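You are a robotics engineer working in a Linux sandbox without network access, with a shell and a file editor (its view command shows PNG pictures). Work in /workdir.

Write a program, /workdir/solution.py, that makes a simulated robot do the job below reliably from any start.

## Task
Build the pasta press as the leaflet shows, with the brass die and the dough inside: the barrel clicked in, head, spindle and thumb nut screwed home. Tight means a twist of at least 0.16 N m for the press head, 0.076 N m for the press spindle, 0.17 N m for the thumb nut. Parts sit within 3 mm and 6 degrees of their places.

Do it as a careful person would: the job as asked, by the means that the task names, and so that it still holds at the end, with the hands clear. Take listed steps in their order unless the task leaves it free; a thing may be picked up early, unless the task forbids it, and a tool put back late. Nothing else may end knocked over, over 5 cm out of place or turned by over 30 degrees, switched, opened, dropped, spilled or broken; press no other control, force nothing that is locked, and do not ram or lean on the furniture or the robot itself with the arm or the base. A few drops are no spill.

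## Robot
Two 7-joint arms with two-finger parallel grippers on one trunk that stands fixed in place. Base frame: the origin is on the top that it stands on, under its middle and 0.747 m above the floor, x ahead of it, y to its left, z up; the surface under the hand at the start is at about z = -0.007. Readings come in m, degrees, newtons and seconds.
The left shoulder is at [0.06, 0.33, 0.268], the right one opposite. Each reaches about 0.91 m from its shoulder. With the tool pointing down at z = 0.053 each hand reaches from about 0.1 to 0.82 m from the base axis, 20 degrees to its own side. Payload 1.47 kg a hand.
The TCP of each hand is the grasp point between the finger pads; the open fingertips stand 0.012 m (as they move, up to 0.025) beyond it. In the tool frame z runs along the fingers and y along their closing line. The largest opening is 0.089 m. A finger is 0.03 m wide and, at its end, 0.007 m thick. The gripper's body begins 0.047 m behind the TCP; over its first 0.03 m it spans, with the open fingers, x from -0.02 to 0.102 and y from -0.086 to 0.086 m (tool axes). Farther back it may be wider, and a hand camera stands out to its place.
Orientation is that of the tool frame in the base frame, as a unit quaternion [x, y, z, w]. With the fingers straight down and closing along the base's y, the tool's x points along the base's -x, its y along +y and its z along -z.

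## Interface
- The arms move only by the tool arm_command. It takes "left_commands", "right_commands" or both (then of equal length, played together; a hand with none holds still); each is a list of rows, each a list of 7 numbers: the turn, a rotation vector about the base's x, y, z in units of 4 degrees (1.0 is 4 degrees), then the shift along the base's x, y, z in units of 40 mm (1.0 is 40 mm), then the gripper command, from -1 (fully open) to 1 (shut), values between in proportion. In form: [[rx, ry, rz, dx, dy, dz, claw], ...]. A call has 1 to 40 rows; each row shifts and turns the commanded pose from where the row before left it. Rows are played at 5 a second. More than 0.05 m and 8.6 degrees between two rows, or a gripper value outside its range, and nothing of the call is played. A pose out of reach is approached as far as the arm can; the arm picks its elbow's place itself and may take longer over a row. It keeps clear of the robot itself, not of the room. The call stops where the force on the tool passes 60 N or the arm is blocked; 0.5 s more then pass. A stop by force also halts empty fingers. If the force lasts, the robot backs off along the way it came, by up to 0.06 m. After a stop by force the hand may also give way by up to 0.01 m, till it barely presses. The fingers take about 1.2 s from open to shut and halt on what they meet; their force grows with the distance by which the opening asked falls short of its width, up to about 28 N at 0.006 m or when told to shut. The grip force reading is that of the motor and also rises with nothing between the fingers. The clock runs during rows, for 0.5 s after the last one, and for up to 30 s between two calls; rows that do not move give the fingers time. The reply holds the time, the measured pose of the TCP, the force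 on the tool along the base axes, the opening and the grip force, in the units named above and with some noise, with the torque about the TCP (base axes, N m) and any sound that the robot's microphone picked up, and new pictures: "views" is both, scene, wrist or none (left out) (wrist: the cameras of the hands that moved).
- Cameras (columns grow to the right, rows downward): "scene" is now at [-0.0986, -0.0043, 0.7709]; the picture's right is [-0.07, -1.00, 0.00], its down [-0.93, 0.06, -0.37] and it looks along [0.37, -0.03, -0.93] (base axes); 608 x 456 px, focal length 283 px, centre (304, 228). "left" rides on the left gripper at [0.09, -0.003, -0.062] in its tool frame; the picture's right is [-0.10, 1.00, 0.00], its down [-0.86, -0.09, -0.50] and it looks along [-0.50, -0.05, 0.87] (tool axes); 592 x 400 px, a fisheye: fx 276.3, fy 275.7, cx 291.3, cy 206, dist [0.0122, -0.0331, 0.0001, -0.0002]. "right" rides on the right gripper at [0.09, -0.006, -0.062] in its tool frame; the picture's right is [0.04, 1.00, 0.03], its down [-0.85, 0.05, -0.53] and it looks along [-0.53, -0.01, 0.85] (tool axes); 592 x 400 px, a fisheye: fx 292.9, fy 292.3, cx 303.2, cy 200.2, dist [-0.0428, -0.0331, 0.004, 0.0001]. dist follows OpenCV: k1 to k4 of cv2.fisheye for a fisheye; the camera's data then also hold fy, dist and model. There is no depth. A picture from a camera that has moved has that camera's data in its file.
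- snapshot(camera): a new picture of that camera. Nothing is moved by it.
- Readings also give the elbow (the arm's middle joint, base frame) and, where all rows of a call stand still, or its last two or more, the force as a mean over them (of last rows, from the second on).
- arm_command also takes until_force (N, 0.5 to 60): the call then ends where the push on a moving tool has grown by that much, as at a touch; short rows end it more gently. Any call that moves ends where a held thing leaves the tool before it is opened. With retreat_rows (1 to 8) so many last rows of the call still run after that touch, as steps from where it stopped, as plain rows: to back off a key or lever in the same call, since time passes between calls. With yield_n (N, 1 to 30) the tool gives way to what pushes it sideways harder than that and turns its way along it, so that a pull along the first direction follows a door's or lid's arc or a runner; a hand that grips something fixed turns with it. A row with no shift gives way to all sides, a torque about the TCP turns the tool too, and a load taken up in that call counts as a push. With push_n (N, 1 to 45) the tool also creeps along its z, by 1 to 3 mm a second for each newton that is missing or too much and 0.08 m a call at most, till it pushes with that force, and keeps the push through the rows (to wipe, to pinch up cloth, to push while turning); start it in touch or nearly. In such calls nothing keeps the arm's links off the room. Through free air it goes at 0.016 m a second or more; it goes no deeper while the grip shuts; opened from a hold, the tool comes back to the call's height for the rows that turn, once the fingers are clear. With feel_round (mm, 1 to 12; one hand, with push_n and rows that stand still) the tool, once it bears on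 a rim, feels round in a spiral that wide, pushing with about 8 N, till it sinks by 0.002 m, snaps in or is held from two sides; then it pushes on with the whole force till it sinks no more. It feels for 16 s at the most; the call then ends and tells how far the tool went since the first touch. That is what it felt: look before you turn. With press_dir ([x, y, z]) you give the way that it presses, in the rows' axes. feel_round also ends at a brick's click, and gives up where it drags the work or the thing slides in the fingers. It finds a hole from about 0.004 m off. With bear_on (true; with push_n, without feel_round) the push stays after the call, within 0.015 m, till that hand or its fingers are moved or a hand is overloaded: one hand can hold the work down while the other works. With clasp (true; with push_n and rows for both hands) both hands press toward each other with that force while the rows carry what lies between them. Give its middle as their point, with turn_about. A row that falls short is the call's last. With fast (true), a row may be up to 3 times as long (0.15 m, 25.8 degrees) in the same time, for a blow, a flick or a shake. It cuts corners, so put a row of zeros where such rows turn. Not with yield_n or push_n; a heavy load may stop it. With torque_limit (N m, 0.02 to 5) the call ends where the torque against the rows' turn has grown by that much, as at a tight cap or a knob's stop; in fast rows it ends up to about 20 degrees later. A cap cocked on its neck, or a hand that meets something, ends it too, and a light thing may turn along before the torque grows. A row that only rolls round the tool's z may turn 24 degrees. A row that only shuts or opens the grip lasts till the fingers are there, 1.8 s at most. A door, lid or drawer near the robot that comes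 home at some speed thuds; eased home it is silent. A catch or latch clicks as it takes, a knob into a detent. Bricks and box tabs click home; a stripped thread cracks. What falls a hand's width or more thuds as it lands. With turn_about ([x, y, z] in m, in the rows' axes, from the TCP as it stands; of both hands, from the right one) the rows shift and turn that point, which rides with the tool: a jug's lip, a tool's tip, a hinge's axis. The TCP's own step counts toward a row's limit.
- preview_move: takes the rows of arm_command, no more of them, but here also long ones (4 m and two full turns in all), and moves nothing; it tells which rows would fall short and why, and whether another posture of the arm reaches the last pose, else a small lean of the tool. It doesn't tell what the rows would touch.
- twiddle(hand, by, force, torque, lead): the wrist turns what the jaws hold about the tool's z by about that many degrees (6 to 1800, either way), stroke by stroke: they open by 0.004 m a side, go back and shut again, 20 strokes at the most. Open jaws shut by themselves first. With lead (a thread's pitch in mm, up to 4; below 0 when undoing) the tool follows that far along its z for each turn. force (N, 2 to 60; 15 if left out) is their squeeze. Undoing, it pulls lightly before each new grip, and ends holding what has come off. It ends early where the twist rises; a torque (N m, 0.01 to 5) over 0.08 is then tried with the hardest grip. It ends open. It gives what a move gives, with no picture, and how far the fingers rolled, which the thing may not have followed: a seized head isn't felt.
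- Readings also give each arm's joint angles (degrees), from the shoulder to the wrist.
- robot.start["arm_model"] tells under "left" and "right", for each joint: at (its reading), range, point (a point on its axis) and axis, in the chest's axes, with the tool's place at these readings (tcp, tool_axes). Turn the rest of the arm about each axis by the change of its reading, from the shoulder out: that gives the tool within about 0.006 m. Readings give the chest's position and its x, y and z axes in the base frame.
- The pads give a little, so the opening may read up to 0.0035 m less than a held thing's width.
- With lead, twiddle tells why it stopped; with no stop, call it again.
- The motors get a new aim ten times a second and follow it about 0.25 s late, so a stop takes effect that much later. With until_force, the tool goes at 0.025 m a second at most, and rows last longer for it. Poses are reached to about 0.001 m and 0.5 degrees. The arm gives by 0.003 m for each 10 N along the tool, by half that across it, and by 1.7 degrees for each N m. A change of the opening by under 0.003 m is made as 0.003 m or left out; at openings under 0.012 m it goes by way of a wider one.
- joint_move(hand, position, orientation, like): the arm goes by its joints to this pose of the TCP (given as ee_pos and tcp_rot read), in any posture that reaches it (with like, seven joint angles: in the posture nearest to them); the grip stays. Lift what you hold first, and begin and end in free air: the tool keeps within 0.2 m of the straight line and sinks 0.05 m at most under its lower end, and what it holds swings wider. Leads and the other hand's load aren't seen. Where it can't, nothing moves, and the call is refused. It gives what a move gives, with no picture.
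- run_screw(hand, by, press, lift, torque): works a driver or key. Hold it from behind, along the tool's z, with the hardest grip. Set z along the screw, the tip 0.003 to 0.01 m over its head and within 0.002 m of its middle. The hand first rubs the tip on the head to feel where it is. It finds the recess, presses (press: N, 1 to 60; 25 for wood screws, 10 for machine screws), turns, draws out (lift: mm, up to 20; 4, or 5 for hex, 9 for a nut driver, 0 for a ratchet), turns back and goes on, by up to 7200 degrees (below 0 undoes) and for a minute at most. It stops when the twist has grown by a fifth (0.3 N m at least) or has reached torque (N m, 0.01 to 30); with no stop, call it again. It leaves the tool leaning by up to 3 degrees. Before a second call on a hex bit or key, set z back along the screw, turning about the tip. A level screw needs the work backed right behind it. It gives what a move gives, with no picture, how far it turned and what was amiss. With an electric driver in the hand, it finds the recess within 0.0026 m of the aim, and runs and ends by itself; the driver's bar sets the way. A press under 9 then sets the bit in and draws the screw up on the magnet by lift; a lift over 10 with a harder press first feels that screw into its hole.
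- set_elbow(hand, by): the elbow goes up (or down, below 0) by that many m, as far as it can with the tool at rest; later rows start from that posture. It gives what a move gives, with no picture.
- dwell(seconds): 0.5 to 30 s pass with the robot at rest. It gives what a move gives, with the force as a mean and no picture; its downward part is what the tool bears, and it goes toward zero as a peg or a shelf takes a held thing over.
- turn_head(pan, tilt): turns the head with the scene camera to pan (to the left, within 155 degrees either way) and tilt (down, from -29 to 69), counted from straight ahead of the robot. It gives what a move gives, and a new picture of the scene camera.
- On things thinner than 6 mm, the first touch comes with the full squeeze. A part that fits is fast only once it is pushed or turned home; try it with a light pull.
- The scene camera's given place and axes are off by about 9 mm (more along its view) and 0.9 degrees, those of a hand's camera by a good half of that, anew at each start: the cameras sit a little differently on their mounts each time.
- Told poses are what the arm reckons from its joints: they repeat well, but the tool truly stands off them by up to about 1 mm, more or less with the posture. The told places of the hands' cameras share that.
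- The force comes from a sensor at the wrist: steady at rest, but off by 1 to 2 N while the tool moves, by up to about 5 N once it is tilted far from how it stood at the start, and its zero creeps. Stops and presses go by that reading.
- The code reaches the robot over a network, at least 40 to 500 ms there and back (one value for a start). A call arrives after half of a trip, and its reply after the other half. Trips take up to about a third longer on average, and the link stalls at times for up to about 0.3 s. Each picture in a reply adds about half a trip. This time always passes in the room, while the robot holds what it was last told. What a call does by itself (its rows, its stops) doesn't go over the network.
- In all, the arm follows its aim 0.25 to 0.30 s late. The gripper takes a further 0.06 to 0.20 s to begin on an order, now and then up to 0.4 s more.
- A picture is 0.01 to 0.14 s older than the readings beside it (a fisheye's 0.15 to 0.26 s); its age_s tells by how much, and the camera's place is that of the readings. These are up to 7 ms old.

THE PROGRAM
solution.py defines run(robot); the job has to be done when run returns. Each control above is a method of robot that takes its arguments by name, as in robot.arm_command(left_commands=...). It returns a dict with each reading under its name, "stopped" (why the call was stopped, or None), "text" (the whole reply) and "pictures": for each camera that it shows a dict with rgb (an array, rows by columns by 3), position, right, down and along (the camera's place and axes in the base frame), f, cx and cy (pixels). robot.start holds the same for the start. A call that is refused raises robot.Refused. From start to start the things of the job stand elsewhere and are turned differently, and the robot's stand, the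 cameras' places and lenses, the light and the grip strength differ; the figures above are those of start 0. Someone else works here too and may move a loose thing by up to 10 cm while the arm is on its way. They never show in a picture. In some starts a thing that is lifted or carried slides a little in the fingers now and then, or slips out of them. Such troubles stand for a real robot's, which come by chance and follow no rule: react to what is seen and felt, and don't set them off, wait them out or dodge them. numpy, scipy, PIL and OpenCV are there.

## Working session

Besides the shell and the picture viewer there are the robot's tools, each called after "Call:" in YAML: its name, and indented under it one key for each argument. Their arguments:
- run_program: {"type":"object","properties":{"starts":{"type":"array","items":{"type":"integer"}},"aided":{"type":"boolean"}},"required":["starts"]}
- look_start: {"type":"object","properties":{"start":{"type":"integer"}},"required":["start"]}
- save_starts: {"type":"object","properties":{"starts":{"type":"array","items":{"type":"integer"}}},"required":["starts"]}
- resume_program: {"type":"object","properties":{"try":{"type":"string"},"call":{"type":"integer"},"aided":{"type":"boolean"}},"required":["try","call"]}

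Start 0 reads:
time: 0.0
left_ee_pos: [0.3271, 0.2157, 0.3565]
left_tcp_rot: [0.001, 1.0, 0.001, 0.001]
left_ft_force: [0.0, 0.0, 0.0]
left_torque: [0.0, 0.0, 0.0]
left_gripper_width: 0.0888
left_finger_force: 0.2
left_joint angles: [63.7, -42.0, -25.8, 127.0, -17.0, 92.0, -136.7]
left_elbow: [0.0089, 0.484, 0.5171]
right_ee_pos: [0.3769, -0.1066, 0.3188]
right_tcp_rot: [0.0, 1.0, 0.0, 0.0]
right_ft_force: [0.0, 0.0, 0.0]
right_torque: [0.0, 0.0, 0.0]
right_gripper_width: 0.0888
right_finger_force: 0.0
right_joint angles: [53.3, -18.6, -15.4, 120.1, -5.0, 77.8, -140.3]
right_elbow: [0.0442, -0.375, 0.5621]
chest position: [0.0001, 0.0001, 0.2681]
chest axes: [[1.0, 0.0005, 0.0], [-0.0005, 1.0, 0.0], [0.0, 0.0, 1.0]]
head pan, tilt: [-4.0, 68.1]
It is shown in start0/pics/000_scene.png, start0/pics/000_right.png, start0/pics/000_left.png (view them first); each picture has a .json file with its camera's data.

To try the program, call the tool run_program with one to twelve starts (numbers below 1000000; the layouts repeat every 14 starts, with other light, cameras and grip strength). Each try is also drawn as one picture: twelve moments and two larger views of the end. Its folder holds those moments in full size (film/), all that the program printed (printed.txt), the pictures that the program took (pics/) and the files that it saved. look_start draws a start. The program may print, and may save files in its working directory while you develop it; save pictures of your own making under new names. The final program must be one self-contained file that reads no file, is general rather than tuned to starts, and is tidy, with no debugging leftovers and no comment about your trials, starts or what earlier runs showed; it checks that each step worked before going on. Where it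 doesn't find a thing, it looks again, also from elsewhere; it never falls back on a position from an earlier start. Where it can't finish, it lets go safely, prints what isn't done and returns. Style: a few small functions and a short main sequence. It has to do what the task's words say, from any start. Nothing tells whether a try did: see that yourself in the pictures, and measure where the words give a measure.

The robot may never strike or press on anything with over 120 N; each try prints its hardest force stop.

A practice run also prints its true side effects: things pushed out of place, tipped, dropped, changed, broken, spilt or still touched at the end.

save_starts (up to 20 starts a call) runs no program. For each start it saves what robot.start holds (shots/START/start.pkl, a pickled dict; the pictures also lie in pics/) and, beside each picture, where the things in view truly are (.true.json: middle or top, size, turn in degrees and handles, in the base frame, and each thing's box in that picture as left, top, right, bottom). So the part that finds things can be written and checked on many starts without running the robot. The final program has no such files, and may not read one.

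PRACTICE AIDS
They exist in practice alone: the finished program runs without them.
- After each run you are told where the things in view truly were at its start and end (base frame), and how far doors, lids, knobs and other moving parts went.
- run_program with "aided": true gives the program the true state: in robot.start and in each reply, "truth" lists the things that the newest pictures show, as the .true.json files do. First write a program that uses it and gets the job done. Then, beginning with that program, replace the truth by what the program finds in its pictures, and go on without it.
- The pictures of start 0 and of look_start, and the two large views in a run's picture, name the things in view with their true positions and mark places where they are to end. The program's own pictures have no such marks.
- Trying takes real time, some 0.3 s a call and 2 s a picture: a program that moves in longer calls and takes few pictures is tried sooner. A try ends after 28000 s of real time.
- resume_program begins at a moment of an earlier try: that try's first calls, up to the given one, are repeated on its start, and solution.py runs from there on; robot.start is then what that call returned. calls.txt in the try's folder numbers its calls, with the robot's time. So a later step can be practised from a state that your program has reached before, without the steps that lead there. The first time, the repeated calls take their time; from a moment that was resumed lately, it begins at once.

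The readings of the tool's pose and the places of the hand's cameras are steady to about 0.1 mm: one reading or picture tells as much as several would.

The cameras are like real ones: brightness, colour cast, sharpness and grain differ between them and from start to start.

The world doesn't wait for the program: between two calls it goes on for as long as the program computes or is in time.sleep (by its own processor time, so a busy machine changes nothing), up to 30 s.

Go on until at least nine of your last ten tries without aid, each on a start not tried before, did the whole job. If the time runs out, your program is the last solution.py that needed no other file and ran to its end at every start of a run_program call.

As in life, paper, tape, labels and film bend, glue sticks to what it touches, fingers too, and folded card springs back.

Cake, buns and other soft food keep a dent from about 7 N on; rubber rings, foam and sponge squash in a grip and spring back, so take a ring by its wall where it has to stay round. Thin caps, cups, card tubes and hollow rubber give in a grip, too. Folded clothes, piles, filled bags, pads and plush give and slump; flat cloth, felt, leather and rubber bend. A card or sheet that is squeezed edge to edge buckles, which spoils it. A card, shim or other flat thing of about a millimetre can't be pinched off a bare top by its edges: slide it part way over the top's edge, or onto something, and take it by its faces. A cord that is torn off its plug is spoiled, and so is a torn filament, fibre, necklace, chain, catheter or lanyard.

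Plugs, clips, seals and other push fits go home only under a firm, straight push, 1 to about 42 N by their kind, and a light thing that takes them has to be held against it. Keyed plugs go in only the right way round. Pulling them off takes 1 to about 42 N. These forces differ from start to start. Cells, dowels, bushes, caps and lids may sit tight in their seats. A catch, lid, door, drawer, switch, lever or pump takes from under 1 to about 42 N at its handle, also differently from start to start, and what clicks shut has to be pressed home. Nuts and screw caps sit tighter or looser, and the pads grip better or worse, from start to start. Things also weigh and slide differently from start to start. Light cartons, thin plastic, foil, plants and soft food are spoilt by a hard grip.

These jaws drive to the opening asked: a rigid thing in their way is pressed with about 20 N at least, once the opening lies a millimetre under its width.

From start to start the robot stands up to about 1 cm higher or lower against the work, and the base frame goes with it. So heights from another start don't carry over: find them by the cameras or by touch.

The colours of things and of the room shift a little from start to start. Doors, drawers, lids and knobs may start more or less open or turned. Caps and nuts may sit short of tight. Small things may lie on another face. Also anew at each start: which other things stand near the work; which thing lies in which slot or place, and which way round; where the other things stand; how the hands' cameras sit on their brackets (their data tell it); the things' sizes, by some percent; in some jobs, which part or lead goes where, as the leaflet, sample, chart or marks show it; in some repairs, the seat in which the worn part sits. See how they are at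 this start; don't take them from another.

```bash
cd /workdir; ls -laR . | head -50; cat start0/pics/*.json; nproc; free -g
```

```text
.:
total 16
drwxr-xr-x  4 agent agent 4096 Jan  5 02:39 .
drwxr-xr-x 22 root  root  4096 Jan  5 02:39 ..
drwxr-xr-x  2 agent agent 4096 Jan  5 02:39 pics
drwxr-xr-x  3 agent agent 4096 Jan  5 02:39 start0

./pics:
total 8
drwxr-xr-x 2 agent agent 4096 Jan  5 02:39 .
drwxr-xr-x 4 agent agent 4096 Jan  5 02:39 ..

./start0:
total 12
drwxr-xr-x 3 agent agent 4096 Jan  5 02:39 .
drwxr-xr-x 4 agent agent 4096 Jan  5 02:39 ..
drwxr-xr-x 2 agent agent 4096 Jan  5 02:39 pics

./start0/pics:
total 1044
drwxr-xr-x 2 agent agent   4096 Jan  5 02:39 .
drwxr-xr-x 3 agent agent   4096 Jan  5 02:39 ..
-rw-r--r-- 1 agent agent    276 Jan  1  1970 000_left.json
-rw-r--r-- 1 agent agent 337834 Jan  1  1970 000_left.png
-rw-r--r-- 1 agent agent    275 Jan  1  1970 000_right.json
-rw-r--r-- 1 agent agent 316442 Jan  1  1970 000_right.png
-rw-r--r-- 1 agent agent    199 Jan  1  1970 000_scene.json
-rw-r--r-- 1 agent agent 388666 Jan  1  1970 000_scene.png
{"position": [0.2379, 0.2129, 0.4193], "right": [0.1007, 0.9949, 0.0028], "down": [0.8595, -0.0885, 0.5034], "along": [0.5011, -0.0483, -0.8641], "f": 276.3, "cx": 291.3, "cy": 206.0, "fy": 275.7, "dist": [0.0122, -0.0331, 0.0001, -0.0002], "model": "fisheye", "age_s": 0.198}{"position": [0.2863, -0.1116, 0.383], "right": [-0.0372, 0.9987, -0.0338], "down": [0.8452, 0.0494, 0.5321], "along": [0.5331, -0.0087, -0.846], "f": 292.9, "cx": 303.2, "cy": 200.2, "fy": 292.3, "dist": [-0.0428, -0.0331, 0.004, 0.0001], "model": "fisheye", "age_s": 0.196}{"position": [-0.0986, -0.0043, 0.7709], "right": [-0.0697, -0.9976, 0.0], "down": [-0.9258, 0.0647, -0.3725], "along": [0.3716, -0.026, -0.928], "f": 283.4, "cx":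 304.0, "cy": 228.0, "age_s": 0.014}2
               total        used        free      shared  buff/cache   available
Mem:               3           0           3           0           0           3
Swap:              0           0           0
```

View /workdir/start0/pics/000_scene.png

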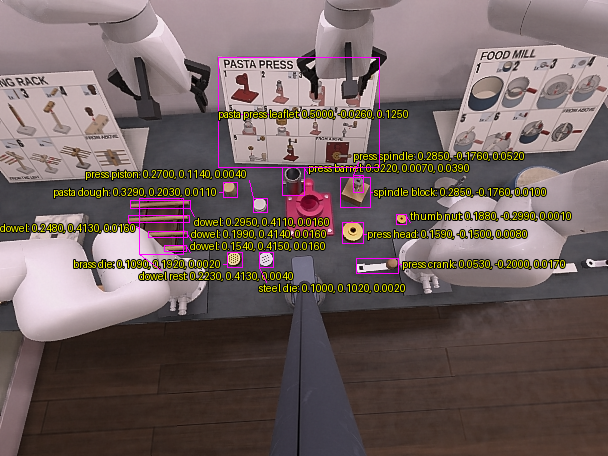

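View /workdir/start0/pics/000_right.png

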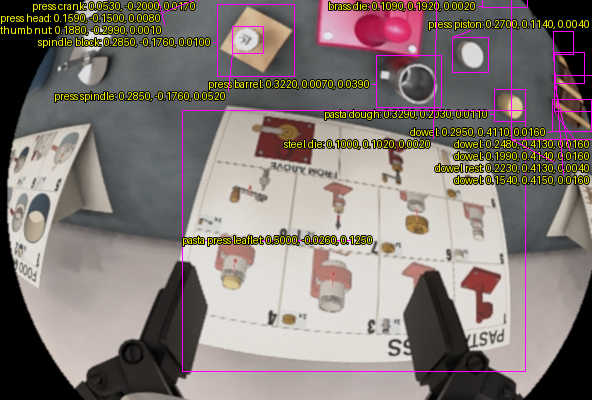

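View /workdir/start0/pics/000_left.png

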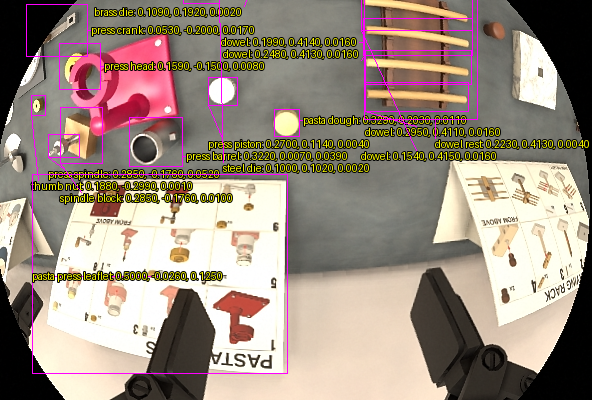

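Call:
save_starts:
  starts: [0,1,2,3,4,5,6,7,8,9,10,11,12,13]

```text
shots/0: start.pkl, pics/000_scene.true.json, pics/000_right.true.json, pics/000_left.true.json
shots/1: start.pkl, pics/000_scene.true.json, pics/000_right.true.json, pics/000_left.true.json
shots/2: start.pkl, pics/000_scene.true.json, pics/000_right.true.json, pics/000_left.true.json
shots/3: start.pkl, pics/000_scene.true.json, pics/000_right.true.json, pics/000_left.true.json
shots/4: start.pkl, pics/000_scene.true.json, pics/000_right.true.json, pics/000_left.true.json
shots/5: start.pkl, pics/000_scene.true.json, pics/000_right.true.json, pics/000_left.true.json
shots/6: start.pkl, pics/000_scene.true.json, pics/000_right.true.json, pics/000_left.true.json
shots/7: start.pkl, pics/000_scene.true.json, pics/000_right.true.json, pics/000_left.true.json
shots/8: start.pkl, pics/000_scene.true.json, pics/000_right.true.json, pics/000_left.true.json
shots/9: start.pkl, pics/000_scene.true.json, pics/000_right.true.json, pics/000_left.true.json
shots/10: start.pkl, pics/000_scene.true.json, pics/000_right.true.json, pics/000_left.true.json
shots/11: start.pkl, pics/000_scene.true.json, pics/000_right.true.json, pics/000_left.true.json
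shots/12: start.pkl, pics/000_scene.true.json, pics/000_right.true.json, pics/000_left.true.json
shots/13: start.pkl, pics/000_scene.true.json, pics/000_right.true.json, pics/000_left.true.json
```

```bash
cd /workdir; ls -R shots | head -40; cat shots/0/pics/*scene.true.json; python3 -c "import sys;print(sys.version)"; pip list 2>/dev/null
```

```text
shots:
0
1
10
11
12
13
2
3
4
5
6
7
8
9

shots/0:
pics
start.pkl

shots/0/pics:
000_left.json
000_left.png
000_left.true.json
000_right.json
000_right.png
000_right.true.json
000_scene.json
000_scene.png
000_scene.true.json

shots/1:
pics
start.pkl

shots/1/pics:
000_left.json
000_left.png
000_left.true.json
000_right.json
{"time_s": 0.0, "things": [{"name": "brass die", "centre": [0.109, 0.192, 0.002], "size": [0.038, 0.038, 0.017], "yaw": -119.0, "tilt": 0, "foot_top_z": [-0.007, 0.01], "box": [227, 252, 242, 267]}, {"name": "pasta dough", "centre": [0.329, 0.203, 0.011], "size": [0.036, 0.036, 0.036], "yaw": -66.0, "tilt": 0, "foot_top_z": [-0.007, 0.03], "box": [223, 182, 237, 197]}, {"name": "press piston", "centre": [0.27, 0.114, 0.004], "size": [0.038, 0.038, 0.021], "yaw": -62.0, "tilt": 0, "foot_top_z": [-0.007, 0.015], "box": [253, 198, 267, 212]}, {"name": "press crank", "centre": [0.053, -0.2, 0.017], "size": [0.104, 0.025, 0.048], "yaw": -90.0, "tilt": 0, "foot_top_z": [-0.007, 0.041], "box": [356, 258, 398, 273]}, {"name": "press barrel", "centre": [0.322, 0.007, 0.039], "size": [0.066, 0.046, 0.09], "yaw": -89.0, "tilt": 0, "foot_top_z": [-0.007, 0.084], "box": [282, 167, 304, 195]}, {"name": "press head", "centre": [0.159, -0.15, 0.008], "size": [0.055, 0.055, 0.03], "yaw": -77.0, "tilt": 0, "foot_top_z": [-0.007, 0.023], "box": [342, 222, 363, 243]}, {"name": "press spindle", "centre": [0.285, -0.176, 0.052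], "size": [0.028, 0.028, 0.104], "yaw": -122.0, "tilt": 0, "foot_top_z": [0.0, 0.104], "box": [353, 175, 363, 192]}, {"name": "thumb nut", "centre": [0.188, -0.299, 0.001], "size": [0.027, 0.027, 0.016], "yaw": -53.0, "tilt": 0, "foot_top_z": [-0.007, 0.009], "box": [396, 214, 406, 224]}, {"name": "pasta press leaflet", "centre": [0.5, -0.026, 0.125], "size": [0.416, 0.191, 0.263], "yaw": -97.0, "tilt": 0, "foot_top_z": [-0.007, 0.256], "box": [218, 57, 379, 167]}, {"name": "spindle block", "centre": [0.285, -0.176, 0.01], "size": [0.064, 0.064, 0.034], "yaw": -122.0, "tilt": 0, "foot_top_z": [-0.007, 0.027], "box": [340, 177, 370, 207]}, {"name": "dowel", "centre": [0.295, 0.411, 0.016], "size": [0.012, 0.012, 0.174], "yaw": 178.0, "tilt": 90, "foot_top_z": [0.009, 0.023], "box": [130, 200, 190, 208]}, {"name": "dowel", "centre": [0.248, 0.413, 0.016], "size": [0.012, 0.012, 0.174], "yaw": 178.0, "tilt": 90, "foot_top_z": [0.009, 0.023], "box": [128, 215, 189, 222]}, {"name": "dowel", "centre": [0.199, 0.414, 0.016], "size": [0.012, 0.012, 0.174], "yaw": -2.0, "tilt": 90, "foot_top_z": [0.009, 0.023], "box": [148, 231, 187, 237]}, {"name": "dowel rest", "centre": [0.223, 0.413, 0.004], "size": [0.113, 0.189, 0.022], "yaw": -92.0, "tilt": 0, "foot_top_z": [-0.007, 0.015], "box": [139, 198, 183, 254]}, {"name": "dowel", "centre": [0.154, 0.415, 0.016], "size": [0.012, 0.012, 0.174], "yaw": 178.0, "tilt": 90, "foot_top_z": [0.009, 0.023], "box": [164, 245, 186, 251]}, {"name": "steel die", "centre": [0.1, 0.102, 0.002], "size": [0.038, 0.038, 0.017], "yaw": -72.0, "tilt": 0, "foot_top_z": [-0.007, 0.01], "box": [259, 252, 273, 267]}]}3.13.15 (main, Aug  5 2026, 12:25:43) [GCC 15.3.0]
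```

```bash
cd /workdir; python3 -c "
import pickle,json
s=pickle.load(open('shots/0/start.pkl','rb'))
for k,v in s.items():
    if k!='pictures': print(k,v)
for k,v in s['pictures'].items(): print(k,{a:(b if a!='rgb' else b.shape) for a,b in v.items()})
import cv2,scipy,numpy;print(cv2.__version__,scipy.__version__,numpy.__version__)
for i in range(14):
    print('---',i)
    seen={}
    for c in ['scene','left','right']:
        for t in json.load(open(f'shots/{i}/pics/000_{c}.true.json'))['things']:
            seen.setdefault((t['name'],tuple(t['centre'])),t)
    for (n,c),t in sorted(seen.items()):
        if n=='dowel': continue
        print(n,c,t['size'],t['yaw'],t['tilt'],t['foot_top_z'],{k:v for k,v in t.items() if k not in ('name','centre','size','yaw','tilt','foot_top_z','box')})
"; python3 -c "import torch" ; python3 -c "import matplotlib"; python3 -c "import sklearn"; which gcc g++
```

```text
stopped None
text time: 0.0
left_ee_pos: [0.3271, 0.2157, 0.3565]
left_tcp_rot: [0.001, 1.0, 0.001, 0.001]
left_ft_force: [0.0, 0.0, 0.0]
left_torque: [0.0, 0.0, 0.0]
left_gripper_width: 0.0888
left_finger_force: 0.2
left_joint angles: [63.7, -42.0, -25.8, 127.0, -17.0, 92.0, -136.7]
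left_elbow: [0.0089, 0.484, 0.5171]
right_ee_pos: [0.3769, -0.1066, 0.3188]
right_tcp_rot: [0.0, 1.0, 0.0, 0.0]
right_ft_force: [0.0, 0.0, 0.0]
right_torque: [0.0, 0.0, 0.0]
right_gripper_width: 0.0888
right_finger_force: 0.0
right_joint angles: [53.3, -18.6, -15.4, 120.1, -5.0, 77.8, -140.3]
right_elbow: [0.0442, -0.375, 0.5621]
chest position: [0.0001, 0.0001, 0.2681]
chest axes: [[1.0, 0.0005, 0.0], [-0.0005, 1.0, 0.0], [0.0, 0.0, 1.0]]
head pan, tilt: [-4.0, 68.1]
time 0.0
left_ee_pos [0.3271, 0.2157, 0.3565]
left_tcp_rot [0.001, 1.0, 0.001, 0.001]
left_ft_force [0.0, 0.0, 0.0]
left_torque [0.0, 0.0, 0.0]
left_gripper_width 0.0888
left_finger_force 0.2
left_joint angles [63.7, -42.0, -25.8, 127.0, -17.0, 92.0, -136.7]
left_elbow [0.0089, 0.484, 0.5171]
right_ee_pos [0.3769, -0.1066, 0.3188]
right_tcp_rot [0.0, 1.0, 0.0, 0.0]
right_ft_force [0.0, 0.0, 0.0]
right_torque [0.0, 0.0, 0.0]
right_gripper_width 0.0888
right_finger_force 0.0
right_joint angles [53.3, -18.6, -15.4, 120.1, -5.0, 77.8, -140.3]
right_elbow [0.0442, -0.375, 0.5621]
chest position [0.0001, 0.0001, 0.2681]
chest axes [[1.0, 0.0005, 0.0], [-0.0005, 1.0, 0.0], [0.0, 0.0, 1.0]]
head pan, tilt [-4.0, 68.1]
arm_model {'left': {'at': [63.7, -42.0, -25.76, 126.97, -17.01, 91.99, -136.73], 'range': [[-175.0, 175.0], [-116.0, 118.0], [-175.0, 175.0], [-3.0, 181.0], [-175.0, 175.0], [-95.0, 178.0], [-175.0, 175.0]], 'point': [[0.06, 0.33, 0.0], [0.06, 0.33, 0.0], [-0.0269, 0.5058, 0.2178], [0.0092, 0.4844, 0.2494], [0.2716, 0.2675, 0.3353], [0.2716, 0.2675, 0.3353], [0.327, 0.2154, 0.2383]], 'axis': [[0.0, 0.0, -1.0], [0.8965, 0.443, 0.0], [0.2965, -0.5999, -0.7431], [0.6643, 0.6886, -0.2908], [-0.7265, 0.6863, -0.0345], [0.6867, 0.727, 0.0015], [-0.0009, -0.0012, 1.0]], 'slides': [False, False, False, False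, False, False, False], 'tcp': [0.3271, 0.2156, 0.0885], 'tool_axes': [[-1.0, 0.0017, -0.0009], [0.0017, 1.0, 0.0012], [0.0009, 0.0012, -1.0]]}, 'right': {'at': [53.3, -18.62, -15.39, 120.14, -4.96, 77.84, -140.29], 'range': [[-175.0, 175.0], [-116.0, 118.0], [-175.0, 175.0], [-3.0, 181.0], [-175.0, 175.0], [-95.0, 178.0], [-175.0, 175.0]], 'point': [[0.06, -0.33, 0.0], [0.06, -0.33, 0.0], [0.0041, -0.405, 0.2777], [0.0439, -0.3749, 0.2939], [0.3182, -0.1557, 0.2976], [0.3182, -0.1557, 0.2976], [0.3768, -0.107, 0.2006]], 'axis': [[0.0, 0.0, 1.0], [-0.8018, 0.5976, 0.0], [-0.1908, -0.256, 0.9476], [-0.6227, 0.7779, 0.0848], [0.7521, 0.6249, -0.2096], [-0.639, 0.7692, 0.0003], [0.0006, 0.0009, -1.0]], 'slides': [False, False, False, False, False, False, False], 'tcp': [0.3769, -0.1069, 0.0509], 'tool_axes': [[-1.0, -0.0001, -0.0006], [-0.0001, 1.0, 0.0009], [0.0006, 0.0009, -1.0]]}}
scene {'position': array([-0.0986, -0.0043,  0.7709]), 'right': array([-0.0697, -0.9976,  0.    ]), 'down': array([-0.9258,  0.0647, -0.3725]), 'along': array([ 0.3716, -0.026 , -0.928 ]), 'f': 283.4, 'cx': 304.0, 'cy': 228.0, 'age_s': 0.014, 'rgb': (456, 608, 3)}
right {'position': array([ 0.2863, -0.1116,  0.383 ]), 'right': array([-0.0372,  0.9987, -0.0338]), 'down': array([0.8452, 0.0494, 0.5321]), 'along': array([ 0.5331, -0.0087, -0.846 ]), 'f': 292.9, 'cx': 303.2, 'cy': 200.2, 'fy': 292.3, 'dist': array([-0.0428, -0.0331,  0.004 ,  0.0001]), 'model': 'fisheye', 'age_s': 0.196, 'rgb': (400, 592, 3)}
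left {'position': array([0.2379, 0.2129, 0.4193]), 'right': array([0.1007, 0.9949, 0.0028]), 'down': array([ 0.8595, -0.0885,  0.5034]), 'along': array([ 0.5011, -0.0483, -0.8641]), 'f': 276.3, 'cx': 291.3, 'cy': 206.0, 'fy': 275.7, 'dist': array([ 0.0122, -0.0331,  0.0001, -0.0002]), 'model': 'fisheye', 'age_s': 0.198, 'rgb': (400, 592, 3)}
4.12.0 1.16.1 2.3.5
--- 0
brass die (0.109, 0.192, 0.002) [0.038, 0.038, 0.017] -119.0 0 [-0.007, 0.01] {}
dowel rest (0.223, 0.413, 0.004) [0.113, 0.189, 0.022] -92.0 0 [-0.007, 0.015] {}
pasta dough (0.329, 0.203, 0.011) [0.036, 0.036, 0.036] -66.0 0 [-0.007, 0.03] {}
pasta press leaflet (0.5, -0.026, 0.125) [0.416, 0.191, 0.263] -97.0 0 [-0.007, 0.256] {}
press barrel (0.322, 0.007, 0.039) [0.066, 0.046, 0.09] -89.0 0 [-0.007, 0.084] {}
press crank (0.053, -0.2, 0.017) [0.104, 0.025, 0.048] -90.0 0 [-0.007, 0.041] {}
press head (0.159, -0.15, 0.008) [0.055, 0.055, 0.03] -77.0 0 [-0.007, 0.023] {}
press piston (0.27, 0.114, 0.004) [0.038, 0.038, 0.021] -62.0 0 [-0.007, 0.015] {}
press spindle (0.285, -0.176, 0.052) [0.028, 0.028, 0.104] -122.0 0 [0.0, 0.104] {}
spindle block (0.285, -0.176, 0.01) [0.064, 0.064, 0.034] -122.0 0 [-0.007, 0.027] {}
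steel die (0.1, 0.102, 0.002) [0.038, 0.038, 0.017] -72.0 0 [-0.007, 0.01] {}
thumb nut (0.188, -0.299, 0.001) [0.027, 0.027, 0.016] -53.0 0 [-0.007, 0.009] {}
--- 1
brass die (0.426, 0.126, -0.001) [0.034, 0.034, 0.015] 68.0 0 [-0.009, 0.007] {}
pasta dough (0.296, 0.342, 0.008) [0.032, 0.032, 0.032] 45.0 0 [-0.009, 0.024] {}
pasta press leaflet (0.379, 0.604, 0.121) [0.411, 0.188, 0.26] 42.0 0 [-0.009, 0.251] {}
press barrel (0.404, 0.327, 0.032) [0.059, 0.041, 0.081] 70.0 0 [-0.009, 0.072] {}
press crank (0.71, 0.399, 0.013) [0.093, 0.023, 0.043] 25.0 0 [-0.009, 0.034] {}
press head (0.638, 0.262, 0.005) [0.05, 0.05, 0.027] 68.0 0 [-0.009, 0.018] {}
press piston (0.431, 0.247, 0.001) [0.034, 0.034, 0.019] 20.0 0 [-0.009, 0.01] {}
press spindle (0.6, 0.458, 0.044) [0.025, 0.025, 0.093] 17.0 0 [-0.003, 0.09] {}
rack head (0.226, -0.149, 0.003) [0.042, 0.197, 0.022] 133.0 0 [-0.009, 0.014] {}
spindle block (0.6, 0.458, 0.007) [0.057, 0.057, 0.03] 17.0 0 [-0.009, 0.022] {}
steel die (0.48, 0.18, -0.001) [0.034, 0.034, 0.015] 63.0 0 [-0.009, 0.007] {}
thumb nut (0.511, 0.496, -0.001) [0.024, 0.024, 0.014] 38.0 0 [-0.009, 0.006] {}
--- 2
brass die (0.084, 0.201, 0.0) [0.038, 0.038, 0.017] -66.0 0 [-0.008, 0.009] {}
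dowel rest (0.233, 0.418, 0.002) [0.107, 0.179, 0.02] -94.0 0 [-0.008, 0.012] {}
pasta dough (0.272, 0.149, 0.01) [0.036, 0.036, 0.036] -81.0 0 [-0.008, 0.028] {}
pasta press leaflet (0.486, -0.022, 0.12) [0.405, 0.186, 0.256] -101.0 0 [-0.008, 0.248] {}
press barrel (0.24, 0.072, 0.037) [0.066, 0.046, 0.09] -75.0 0 [-0.008, 0.082] {}
press crank (0.057, -0.145, 0.016) [0.104, 0.025, 0.048] -97.0 0 [-0.008, 0.039] {}
press head (0.14, -0.166, 0.007) [0.055, 0.055, 0.03] -97.0 0 [-0.008, 0.021] {}
press piston (0.2, 0.201, 0.002) [0.038, 0.038, 0.021] -96.0 0 [-0.008, 0.013] {}
press spindle (0.271, -0.179, 0.05) [0.028, 0.028, 0.104] -83.0 0 [-0.002, 0.102] {}
spindle block (0.271, -0.179, 0.009) [0.063, 0.063, 0.034] -83.0 0 [-0.008, 0.026] {}
steel die (0.098, 0.111, 0.0) [0.038, 0.038, 0.017] -74.0 0 [-0.008, 0.009] {}
thumb nut (0.13, -0.268, 0.0) [0.027, 0.027, 0.016] -107.0 0 [-0.008, 0.008] {}
--- 3
brass die (0.112, 0.221, 0.008) [0.036, 0.036, 0.016] -66.0 0 [0.0, 0.016] {}
dowel rest (0.216, 0.425, 0.011) [0.117, 0.196, 0.022] -93.0 0 [0.0, 0.022] {}
drying rack leaflet (0.515, 0.704, 0.125) [0.398, 0.183, 0.252] -93.0 0 [0.0, 0.251] {}
mill paddle (0.233, -0.457, 0.045) [0.103, 0.103, 0.091] -63.0 0 [0.0, 0.091] {}
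pasta dough (0.348, 0.178, 0.017) [0.034, 0.034, 0.034] -124.0 0 [0.0, 0.034] {}
pasta press leaflet (0.431, -0.152, 0.125) [0.398, 0.183, 0.252] -88.0 0 [0.0, 0.251] {}
press barrel (0.213, 0.089, 0.042) [0.062, 0.043, 0.085] -38.0 0 [0.0, 0.085] {}
press crank (0.049, -0.202, 0.022) [0.098, 0.024, 0.045] -73.0 0 [0.0, 0.045] {}
press head (0.144, -0.17, 0.014) [0.052, 0.052, 0.028] -82.0 0 [0.0, 0.028] {}
press piston (0.188, 0.217, 0.01) [0.036, 0.036, 0.02] -115.0 0 [0.0, 0.02] {}
press spindle (0.253, -0.141, 0.055) [0.026, 0.026, 0.098] -105.0 0 [0.006, 0.104] {}
thumb nut (0.225, -0.271, 0.007) [0.025, 0.025, 0.015] -66.0 0 [0.0, 0.015] {}
--- 4
brass die (0.231, 0.067, -0.002) [0.033, 0.033, 0.015] -105.0 0 [-0.01, 0.005] {}
pasta dough (0.312, 0.098, 0.006) [0.032, 0.032, 0.032] -121.0 0 [-0.01, 0.022] {}
pasta press leaflet (0.445, -0.149, 0.126) [0.43, 0.197, 0.271] -97.0 0 [-0.01, 0.262] {}
press barrel (0.118, 0.014, 0.03) [0.058, 0.04, 0.079] -71.0 0 [-0.01, 0.069] {}
press crank (0.075, -0.216, 0.011) [0.091, 0.022, 0.042] -62.0 0 [-0.01, 0.032] {}
press head (0.17, -0.175, 0.003) [0.048, 0.048, 0.026] -121.0 0 [-0.01, 0.016] {}
press piston (0.187, 0.231, -0.001) [0.033, 0.033, 0.019] -68.0 0 [-0.01, 0.009] {}
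press spindle (0.263, -0.205, 0.041) [0.024, 0.024, 0.091] -119.0 0 [-0.004, 0.087] {}
spindle block (0.263, -0.205, 0.005) [0.056, 0.056, 0.03] -119.0 0 [-0.01, 0.02] {}
thumb nut (0.078, -0.135, -0.003) [0.023, 0.023, 0.014] -117.0 0 [-0.01, 0.004] {}
--- 5
brass die (0.465, 0.124, -0.001) [0.038, 0.038, 0.017] 56.0 0 [-0.009, 0.007] {}
pasta dough (0.229, 0.347, 0.008) [0.036, 0.036, 0.036] 25.0 0 [-0.009, 0.026] {}
pasta press leaflet (0.294, 0.642, 0.127) [0.431, 0.198, 0.272] 47.0 0 [-0.009, 0.263] {}
press barrel (0.369, 0.428, 0.035) [0.065, 0.045, 0.089] 64.0 0 [-0.009, 0.08] {}
press crank (0.624, 0.312, 0.014) [0.103, 0.025, 0.047] 82.0 0 [-0.009, 0.038] {}
press head (0.593, 0.473, 0.005) [0.055, 0.055, 0.029] 47.0 0 [-0.009, 0.02] {}
press piston (0.334, 0.263, 0.001) [0.038, 0.038, 0.021] 33.0 0 [-0.009, 0.011] {}
press spindle (0.556, 0.563, 0.048) [0.027, 0.027, 0.103] 40.0 0 [-0.003, 0.099] {}
rack head (0.263, -0.128, 0.003) [0.046, 0.213, 0.024] 138.0 0 [-0.009, 0.015] {}
spindle block (0.556, 0.563, 0.007) [0.063, 0.063, 0.034] 40.0 0 [-0.009, 0.024] {}
steel die (0.486, 0.223, -0.001) [0.038, 0.038, 0.017] 68.0 0 [-0.009, 0.007] {}
thumb nut (0.64, 0.589, -0.002) [0.026, 0.026, 0.016] 52.0 0 [-0.009, 0.006] {}
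--- 6
blue crock (0.279, -0.99, 0.038) [0.168, 0.168, 0.094] -84.0 0 [-0.01, 0.085] {}
brass die (0.037, -0.125, -0.001) [0.037, 0.037, 0.017] -64.0 0 [-0.01, 0.007] {}
cross bar (0.082, -0.982, 0.0) [0.022, 0.185, 0.019] 6.0 0 [-0.01, 0.01] {}
mill paddle (0.316, -0.78, 0.037) [0.105, 0.105, 0.094] -54.0 0 [-0.01, 0.084] {}
pasta dough (0.227, -0.145, 0.008) [0.035, 0.035, 0.035] -83.0 0 [-0.01, 0.026] {}
pasta press leaflet (0.466, -0.331, 0.12) [0.412, 0.189, 0.26] -94.0 0 [-0.01, 0.251] {}
press barrel (0.169, -0.229, 0.035) [0.065, 0.045, 0.089] -57.0 0 [-0.01, 0.079] {}
press crank (0.105, -0.57, 0.014) [0.102, 0.025, 0.047] -64.0 0 [-0.01, 0.037] {}
press head (0.164, -0.456, 0.005) [0.054, 0.054, 0.029] -107.0 0 [-0.01, 0.019] {}
press piston (0.124, -0.107, 0.001) [0.037, 0.037, 0.021] -115.0 0 [-0.01, 0.011] {}
press spindle (0.258, -0.459, 0.048) [0.027, 0.027, 0.102] -103.0 0 [-0.003, 0.099] {}
sieve disk (0.178, -0.81, 0.002) [0.106, 0.106, 0.023] -84.0 0 [-0.01, 0.014] {}
spindle block (0.258, -0.459, 0.007) [0.062, 0.062, 0.033] -103.0 0 [-0.01, 0.024] {}
thumb nut (0.283, -0.559, -0.002) [0.026, 0.026, 0.016] -79.0 0 [-0.01, 0.006] {}
--- 7
brass die (0.064, 0.191, 0.006) [0.038, 0.038, 0.017] -107.0 0 [-0.003, 0.014] {}
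dowel rest (0.206, 0.422, 0.008) [0.107, 0.179, 0.02] -89.0 0 [-0.003, 0.018] {}
drying rack leaflet (0.486, 0.72, 0.126) [0.409, 0.187, 0.258] -89.0 0 [-0.003, 0.255] {}
pasta dough (0.304, 0.184, 0.015) [0.036, 0.036, 0.036] -104.0 0 [-0.003, 0.033] {}
pasta press leaflet (0.481, 0.017, 0.126) [0.409, 0.187, 0.258] -92.0 0 [-0.003, 0.256] {}
press barrel (0.224, 0.068, 0.042) [0.065, 0.045, 0.089] -79.0 0 [-0.003, 0.086] {}
press crank (0.012, -0.116, 0.021) [0.103, 0.025, 0.047] -76.0 0 [-0.003, 0.045] {}
press head (0.152, -0.168, 0.012) [0.055, 0.055, 0.029] -85.0 0 [-0.003, 0.027] {}
press piston (0.182, 0.203, 0.008) [0.038, 0.038, 0.021] -74.0 0 [-0.003, 0.018] {}
press spindle (0.291, -0.196, 0.055) [0.027, 0.027, 0.103] -84.0 0 [0.004, 0.106] {}
spindle block (0.291, -0.196, 0.014) [0.063, 0.063, 0.034] -84.0 0 [-0.003, 0.031] {}
thumb nut (0.212, -0.234, 0.005) [0.026, 0.026, 0.016] -94.0 0 [-0.003, 0.013] {}
--- 8
brass die (0.032, 0.186, 0.003) [0.038, 0.038, 0.017] -112.0 0 [-0.006, 0.011] {}
dowel rest (0.247, 0.4, 0.005) [0.109, 0.182, 0.021] -97.0 0 [-0.006, 0.015] {}
pasta dough (0.378, 0.098, 0.012) [0.036, 0.036, 0.036] -89.0 0 [-0.006, 0.03] {}
pasta press leaflet (0.513, 0.024, 0.127) [0.419, 0.192, 0.265] -97.0 0 [-0.006, 0.259] {}
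press barrel (0.206, 0.084, 0.039) [0.065, 0.045, 0.089] -74.0 0 [-0.006, 0.083] {}
press crank (0.06, -0.117, 0.018) [0.102, 0.025, 0.047] -70.0 0 [-0.006, 0.041] {}
press head (0.141, -0.179, 0.009) [0.054, 0.054, 0.029] -108.0 0 [-0.006, 0.024] {}
press piston (0.1, 0.208, 0.005) [0.038, 0.038, 0.021] -108.0 0 [-0.006, 0.015] {}
press spindle (0.318, -0.166, 0.052) [0.027, 0.027, 0.102] -109.0 0 [0.001, 0.103] {}
spindle block (0.318, -0.166, 0.011) [0.063, 0.063, 0.033] -109.0 0 [-0.006, 0.028] {}
thumb nut (0.229, -0.271, 0.002) [0.026, 0.026, 0.016] -110.0 0 [-0.006, 0.01] {}
--- 9
brass die (0.06, 0.193, 0.005) [0.037, 0.037, 0.016] -76.0 0 [-0.004, 0.013] {}
dowel rest (0.213, 0.433, 0.007) [0.106, 0.178, 0.02] -90.0 0 [-0.004, 0.017] {}
pasta dough (0.227, 0.108, 0.014) [0.035, 0.035, 0.035] -94.0 0 [-0.004, 0.031] {}
pasta press leaflet (0.454, -0.008, 0.139) [0.453, 0.208, 0.286] -86.0 0 [-0.004, 0.282] {}
press barrel (0.101, 0.028, 0.04) [0.064, 0.044, 0.087] -78.0 0 [-0.004, 0.084] {}
press crank (0.117, -0.186, 0.02) [0.101, 0.025, 0.046] -92.0 0 [-0.004, 0.043] {}
press head (0.092, -0.071, 0.011) [0.054, 0.054, 0.029] -77.0 0 [-0.004, 0.025] {}
press piston (0.167, 0.13, 0.007) [0.037, 0.037, 0.021] -127.0 0 [-0.004, 0.017] {}
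press spindle (0.256, -0.161, 0.053) [0.027, 0.027, 0.101] -64.0 0 [0.003, 0.103] {}
spindle block (0.256, -0.161, 0.013) [0.062, 0.062, 0.033] -64.0 0 [-0.004, 0.029] {}
thumb nut (0.171, -0.273, 0.004) [0.026, 0.026, 0.015] -81.0 0 [-0.004, 0.012] {}
--- 10
brass die (0.494, 0.088, 0.001) [0.039, 0.039, 0.017] 40.0 0 [-0.008, 0.01] {}
pasta dough (0.348, 0.266, 0.011) [0.037, 0.037, 0.037] 32.0 0 [-0.008, 0.029] {}
pasta press leaflet (0.394, 0.597, 0.12) [0.406, 0.186, 0.257] 62.0 0 [-0.008, 0.249] {}
press barrel (0.425, 0.308, 0.038) [0.067, 0.047, 0.092] 55.0 0 [-0.008, 0.084] {}
press crank (0.757, 0.372, 0.017) [0.106, 0.026, 0.049] 44.0 0 [-0.008, 0.041] {}
press head (0.626, 0.29, 0.007) [0.056, 0.056, 0.03] 6.0 0 [-0.008, 0.023] {}
press piston (0.427, 0.154, 0.003) [0.039, 0.039, 0.022] 15.0 0 [-0.008, 0.014] {}
press spindle (0.629, 0.437, 0.052) [0.028, 0.028, 0.106] 73.0 0 [-0.001, 0.105] {}
spindle block (0.629, 0.437, 0.01) [0.065, 0.065, 0.035] 73.0 0 [-0.008, 0.027] {}
thumb nut (0.666, 0.517, 0.0) [0.027, 0.027, 0.016] 14.0 0 [-0.008, 0.008] {}
--- 11
brass die (0.023, 0.209, 0.003) [0.036, 0.036, 0.016] -121.0 0 [-0.005, 0.011] {}
dowel rest (0.189, 0.441, 0.006) [0.11, 0.184, 0.021] -87.0 0 [-0.005, 0.016] {}
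drying rack leaflet (0.457, 0.75, 0.125) [0.41, 0.188, 0.259] -87.0 0 [-0.005, 0.254] {}
pasta dough (0.206, 0.1, 0.012) [0.034, 0.034, 0.034] -114.0 0 [-0.005, 0.029] {}
pasta press leaflet (0.476, 0.081, 0.125) [0.41, 0.188, 0.259] -88.0 0 [-0.005, 0.254] {}
press barrel (0.322, 0.034, 0.038) [0.062, 0.043, 0.085] -24.0 0 [-0.005, 0.08] {}
press crank (0.071, -0.135, 0.018) [0.098, 0.024, 0.045] -88.0 0 [-0.005, 0.04] {}
press head (0.135, -0.008, 0.009) [0.052, 0.052, 0.028] -85.0 0 [-0.005, 0.023] {}
press piston (0.256, 0.238, 0.005) [0.036, 0.036, 0.02] -71.0 0 [-0.005, 0.015] {}
press spindle (0.185, -0.147, 0.05) [0.026, 0.026, 0.098] -62.0 0 [0.001, 0.099] {}
rack knob (0.116, 0.592, 0.015) [0.032, 0.032, 0.04] -87.0 0 [-0.005, 0.035] {}
thumb nut (0.326, -0.18, 0.003) [0.025, 0.025, 0.015] -111.0 0 [-0.005, 0.01] {}
--- 12
brass die (0.397, 0.121, 0.0) [0.037, 0.037, 0.017] 34.0 0 [-0.008, 0.008] {}
pasta dough (0.317, 0.375, 0.009) [0.035, 0.035, 0.035] 63.0 0 [-0.008, 0.027] {}
pasta press leaflet (0.344, 0.629, 0.128) [0.431, 0.198, 0.272] 41.0 0 [-0.008, 0.264] {}
press barrel (0.51, 0.279, 0.036) [0.064, 0.045, 0.088] 68.0 0 [-0.008, 0.079] {}
press crank (0.636, 0.44, 0.015) [0.101, 0.025, 0.046] 22.0 0 [-0.008, 0.038] {}
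press head (0.554, 0.487, 0.006) [0.054, 0.054, 0.029] 30.0 0 [-0.008, 0.021] {}
press piston (0.348, 0.309, 0.002) [0.037, 0.037, 0.021] 27.0 0 [-0.008, 0.012] {}
press spindle (0.515, 0.562, 0.048) [0.027, 0.027, 0.101] 48.0 0 [-0.002, 0.099] {}
spindle block (0.515, 0.562, 0.008) [0.062, 0.062, 0.033] 48.0 0 [-0.008, 0.025] {}
steel die (0.438, 0.218, 0.0) [0.037, 0.037, 0.017] 67.0 0 [-0.008, 0.008] {}
thumb nut (0.467, 0.52, -0.001) [0.026, 0.026, 0.015] 53.0 0 [-0.008, 0.007] {}
--- 13
brass die (0.177, -0.073, -0.001) [0.037, 0.037, 0.016] -77.0 0 [-0.009, 0.007] {}
cross bar (0.084, -0.981, 0.0) [0.024, 0.201, 0.019] 6.0 0 [-0.009, 0.01] {}
dowel rest (0.162, 0.088, 0.001) [0.103, 0.173, 0.02] -84.0 0 [-0.009, 0.011] {}
mill paddle (0.319, -0.781, 0.04) [0.102, 0.102, 0.097] -54.0 0 [-0.009, 0.089] {}
pasta dough (0.258, -0.152, 0.008) [0.035, 0.035, 0.035] -80.0 0 [-0.009, 0.026] {}
pasta press leaflet (0.485, -0.391, 0.135) [0.455, 0.209, 0.287] -73.0 0 [-0.009, 0.278] {}
press barrel (0.227, -0.243, 0.034) [0.063, 0.044, 0.086] -55.0 0 [-0.009, 0.077] {}
press crank (0.054, -0.484, 0.014) [0.099, 0.024, 0.046] -89.0 0 [-0.009, 0.037] {}
press head (0.187, -0.507, 0.005) [0.053, 0.053, 0.028] -62.0 0 [-0.009, 0.02] {}
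press piston (0.091, -0.159, 0.001) [0.037, 0.037, 0.02] -66.0 0 [-0.009, 0.011] {}
press spindle (0.285, -0.456, 0.047) [0.026, 0.026, 0.099] -107.0 0 [-0.003, 0.097] {}
sieve disk (0.182, -0.81, 0.002) [0.113, 0.113, 0.022] -84.0 0 [-0.009, 0.013] {}
thumb nut (0.156, -0.607, -0.001) [0.025, 0.025, 0.015] -75.0 0 [-0.009, 0.006] {}Traceback (most recent call last):
  File "<string>", line 1, in <module>
    import torch
ModuleNotFoundError: No module named 'torch'
Traceback (most recent call last):
  File "<string>", line 1, in <module>
    import matplotlib
ModuleNotFoundError: No module named 'matplotlib'
Traceback (most recent call last):
  File "<string>", line 1, in <module>
    import sklearn
ModuleNotFoundError: No module named 'sklearn'
which: no gcc in (/usr/local/sbin:/usr/local/bin:/usr/sbin:/usr/bin:/sbin:/bin)
which: no g++ in (/usr/local/sbin:/usr/local/bin:/usr/sbin:/usr/bin:/sbin:/bin)
```

```bash
cd /workdir; mkdir -p tmp; python3 -c "
from PIL import Image
for k in range(0,14,4):
    M=Image.new('RGB',(1800,1200))
    for j in range(4):
        if k+j>13: break
        im=Image.open(f'shots/{k+j}/pics/000_scene.png').crop((79,30,529,330)).resize((900,600),Image.LANCZOS)
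        M.paste(im,(900*(j%2),600*(j//2)))
    M.save(f'tmp/m{k}.png')
"
```

```text
(no output)
```

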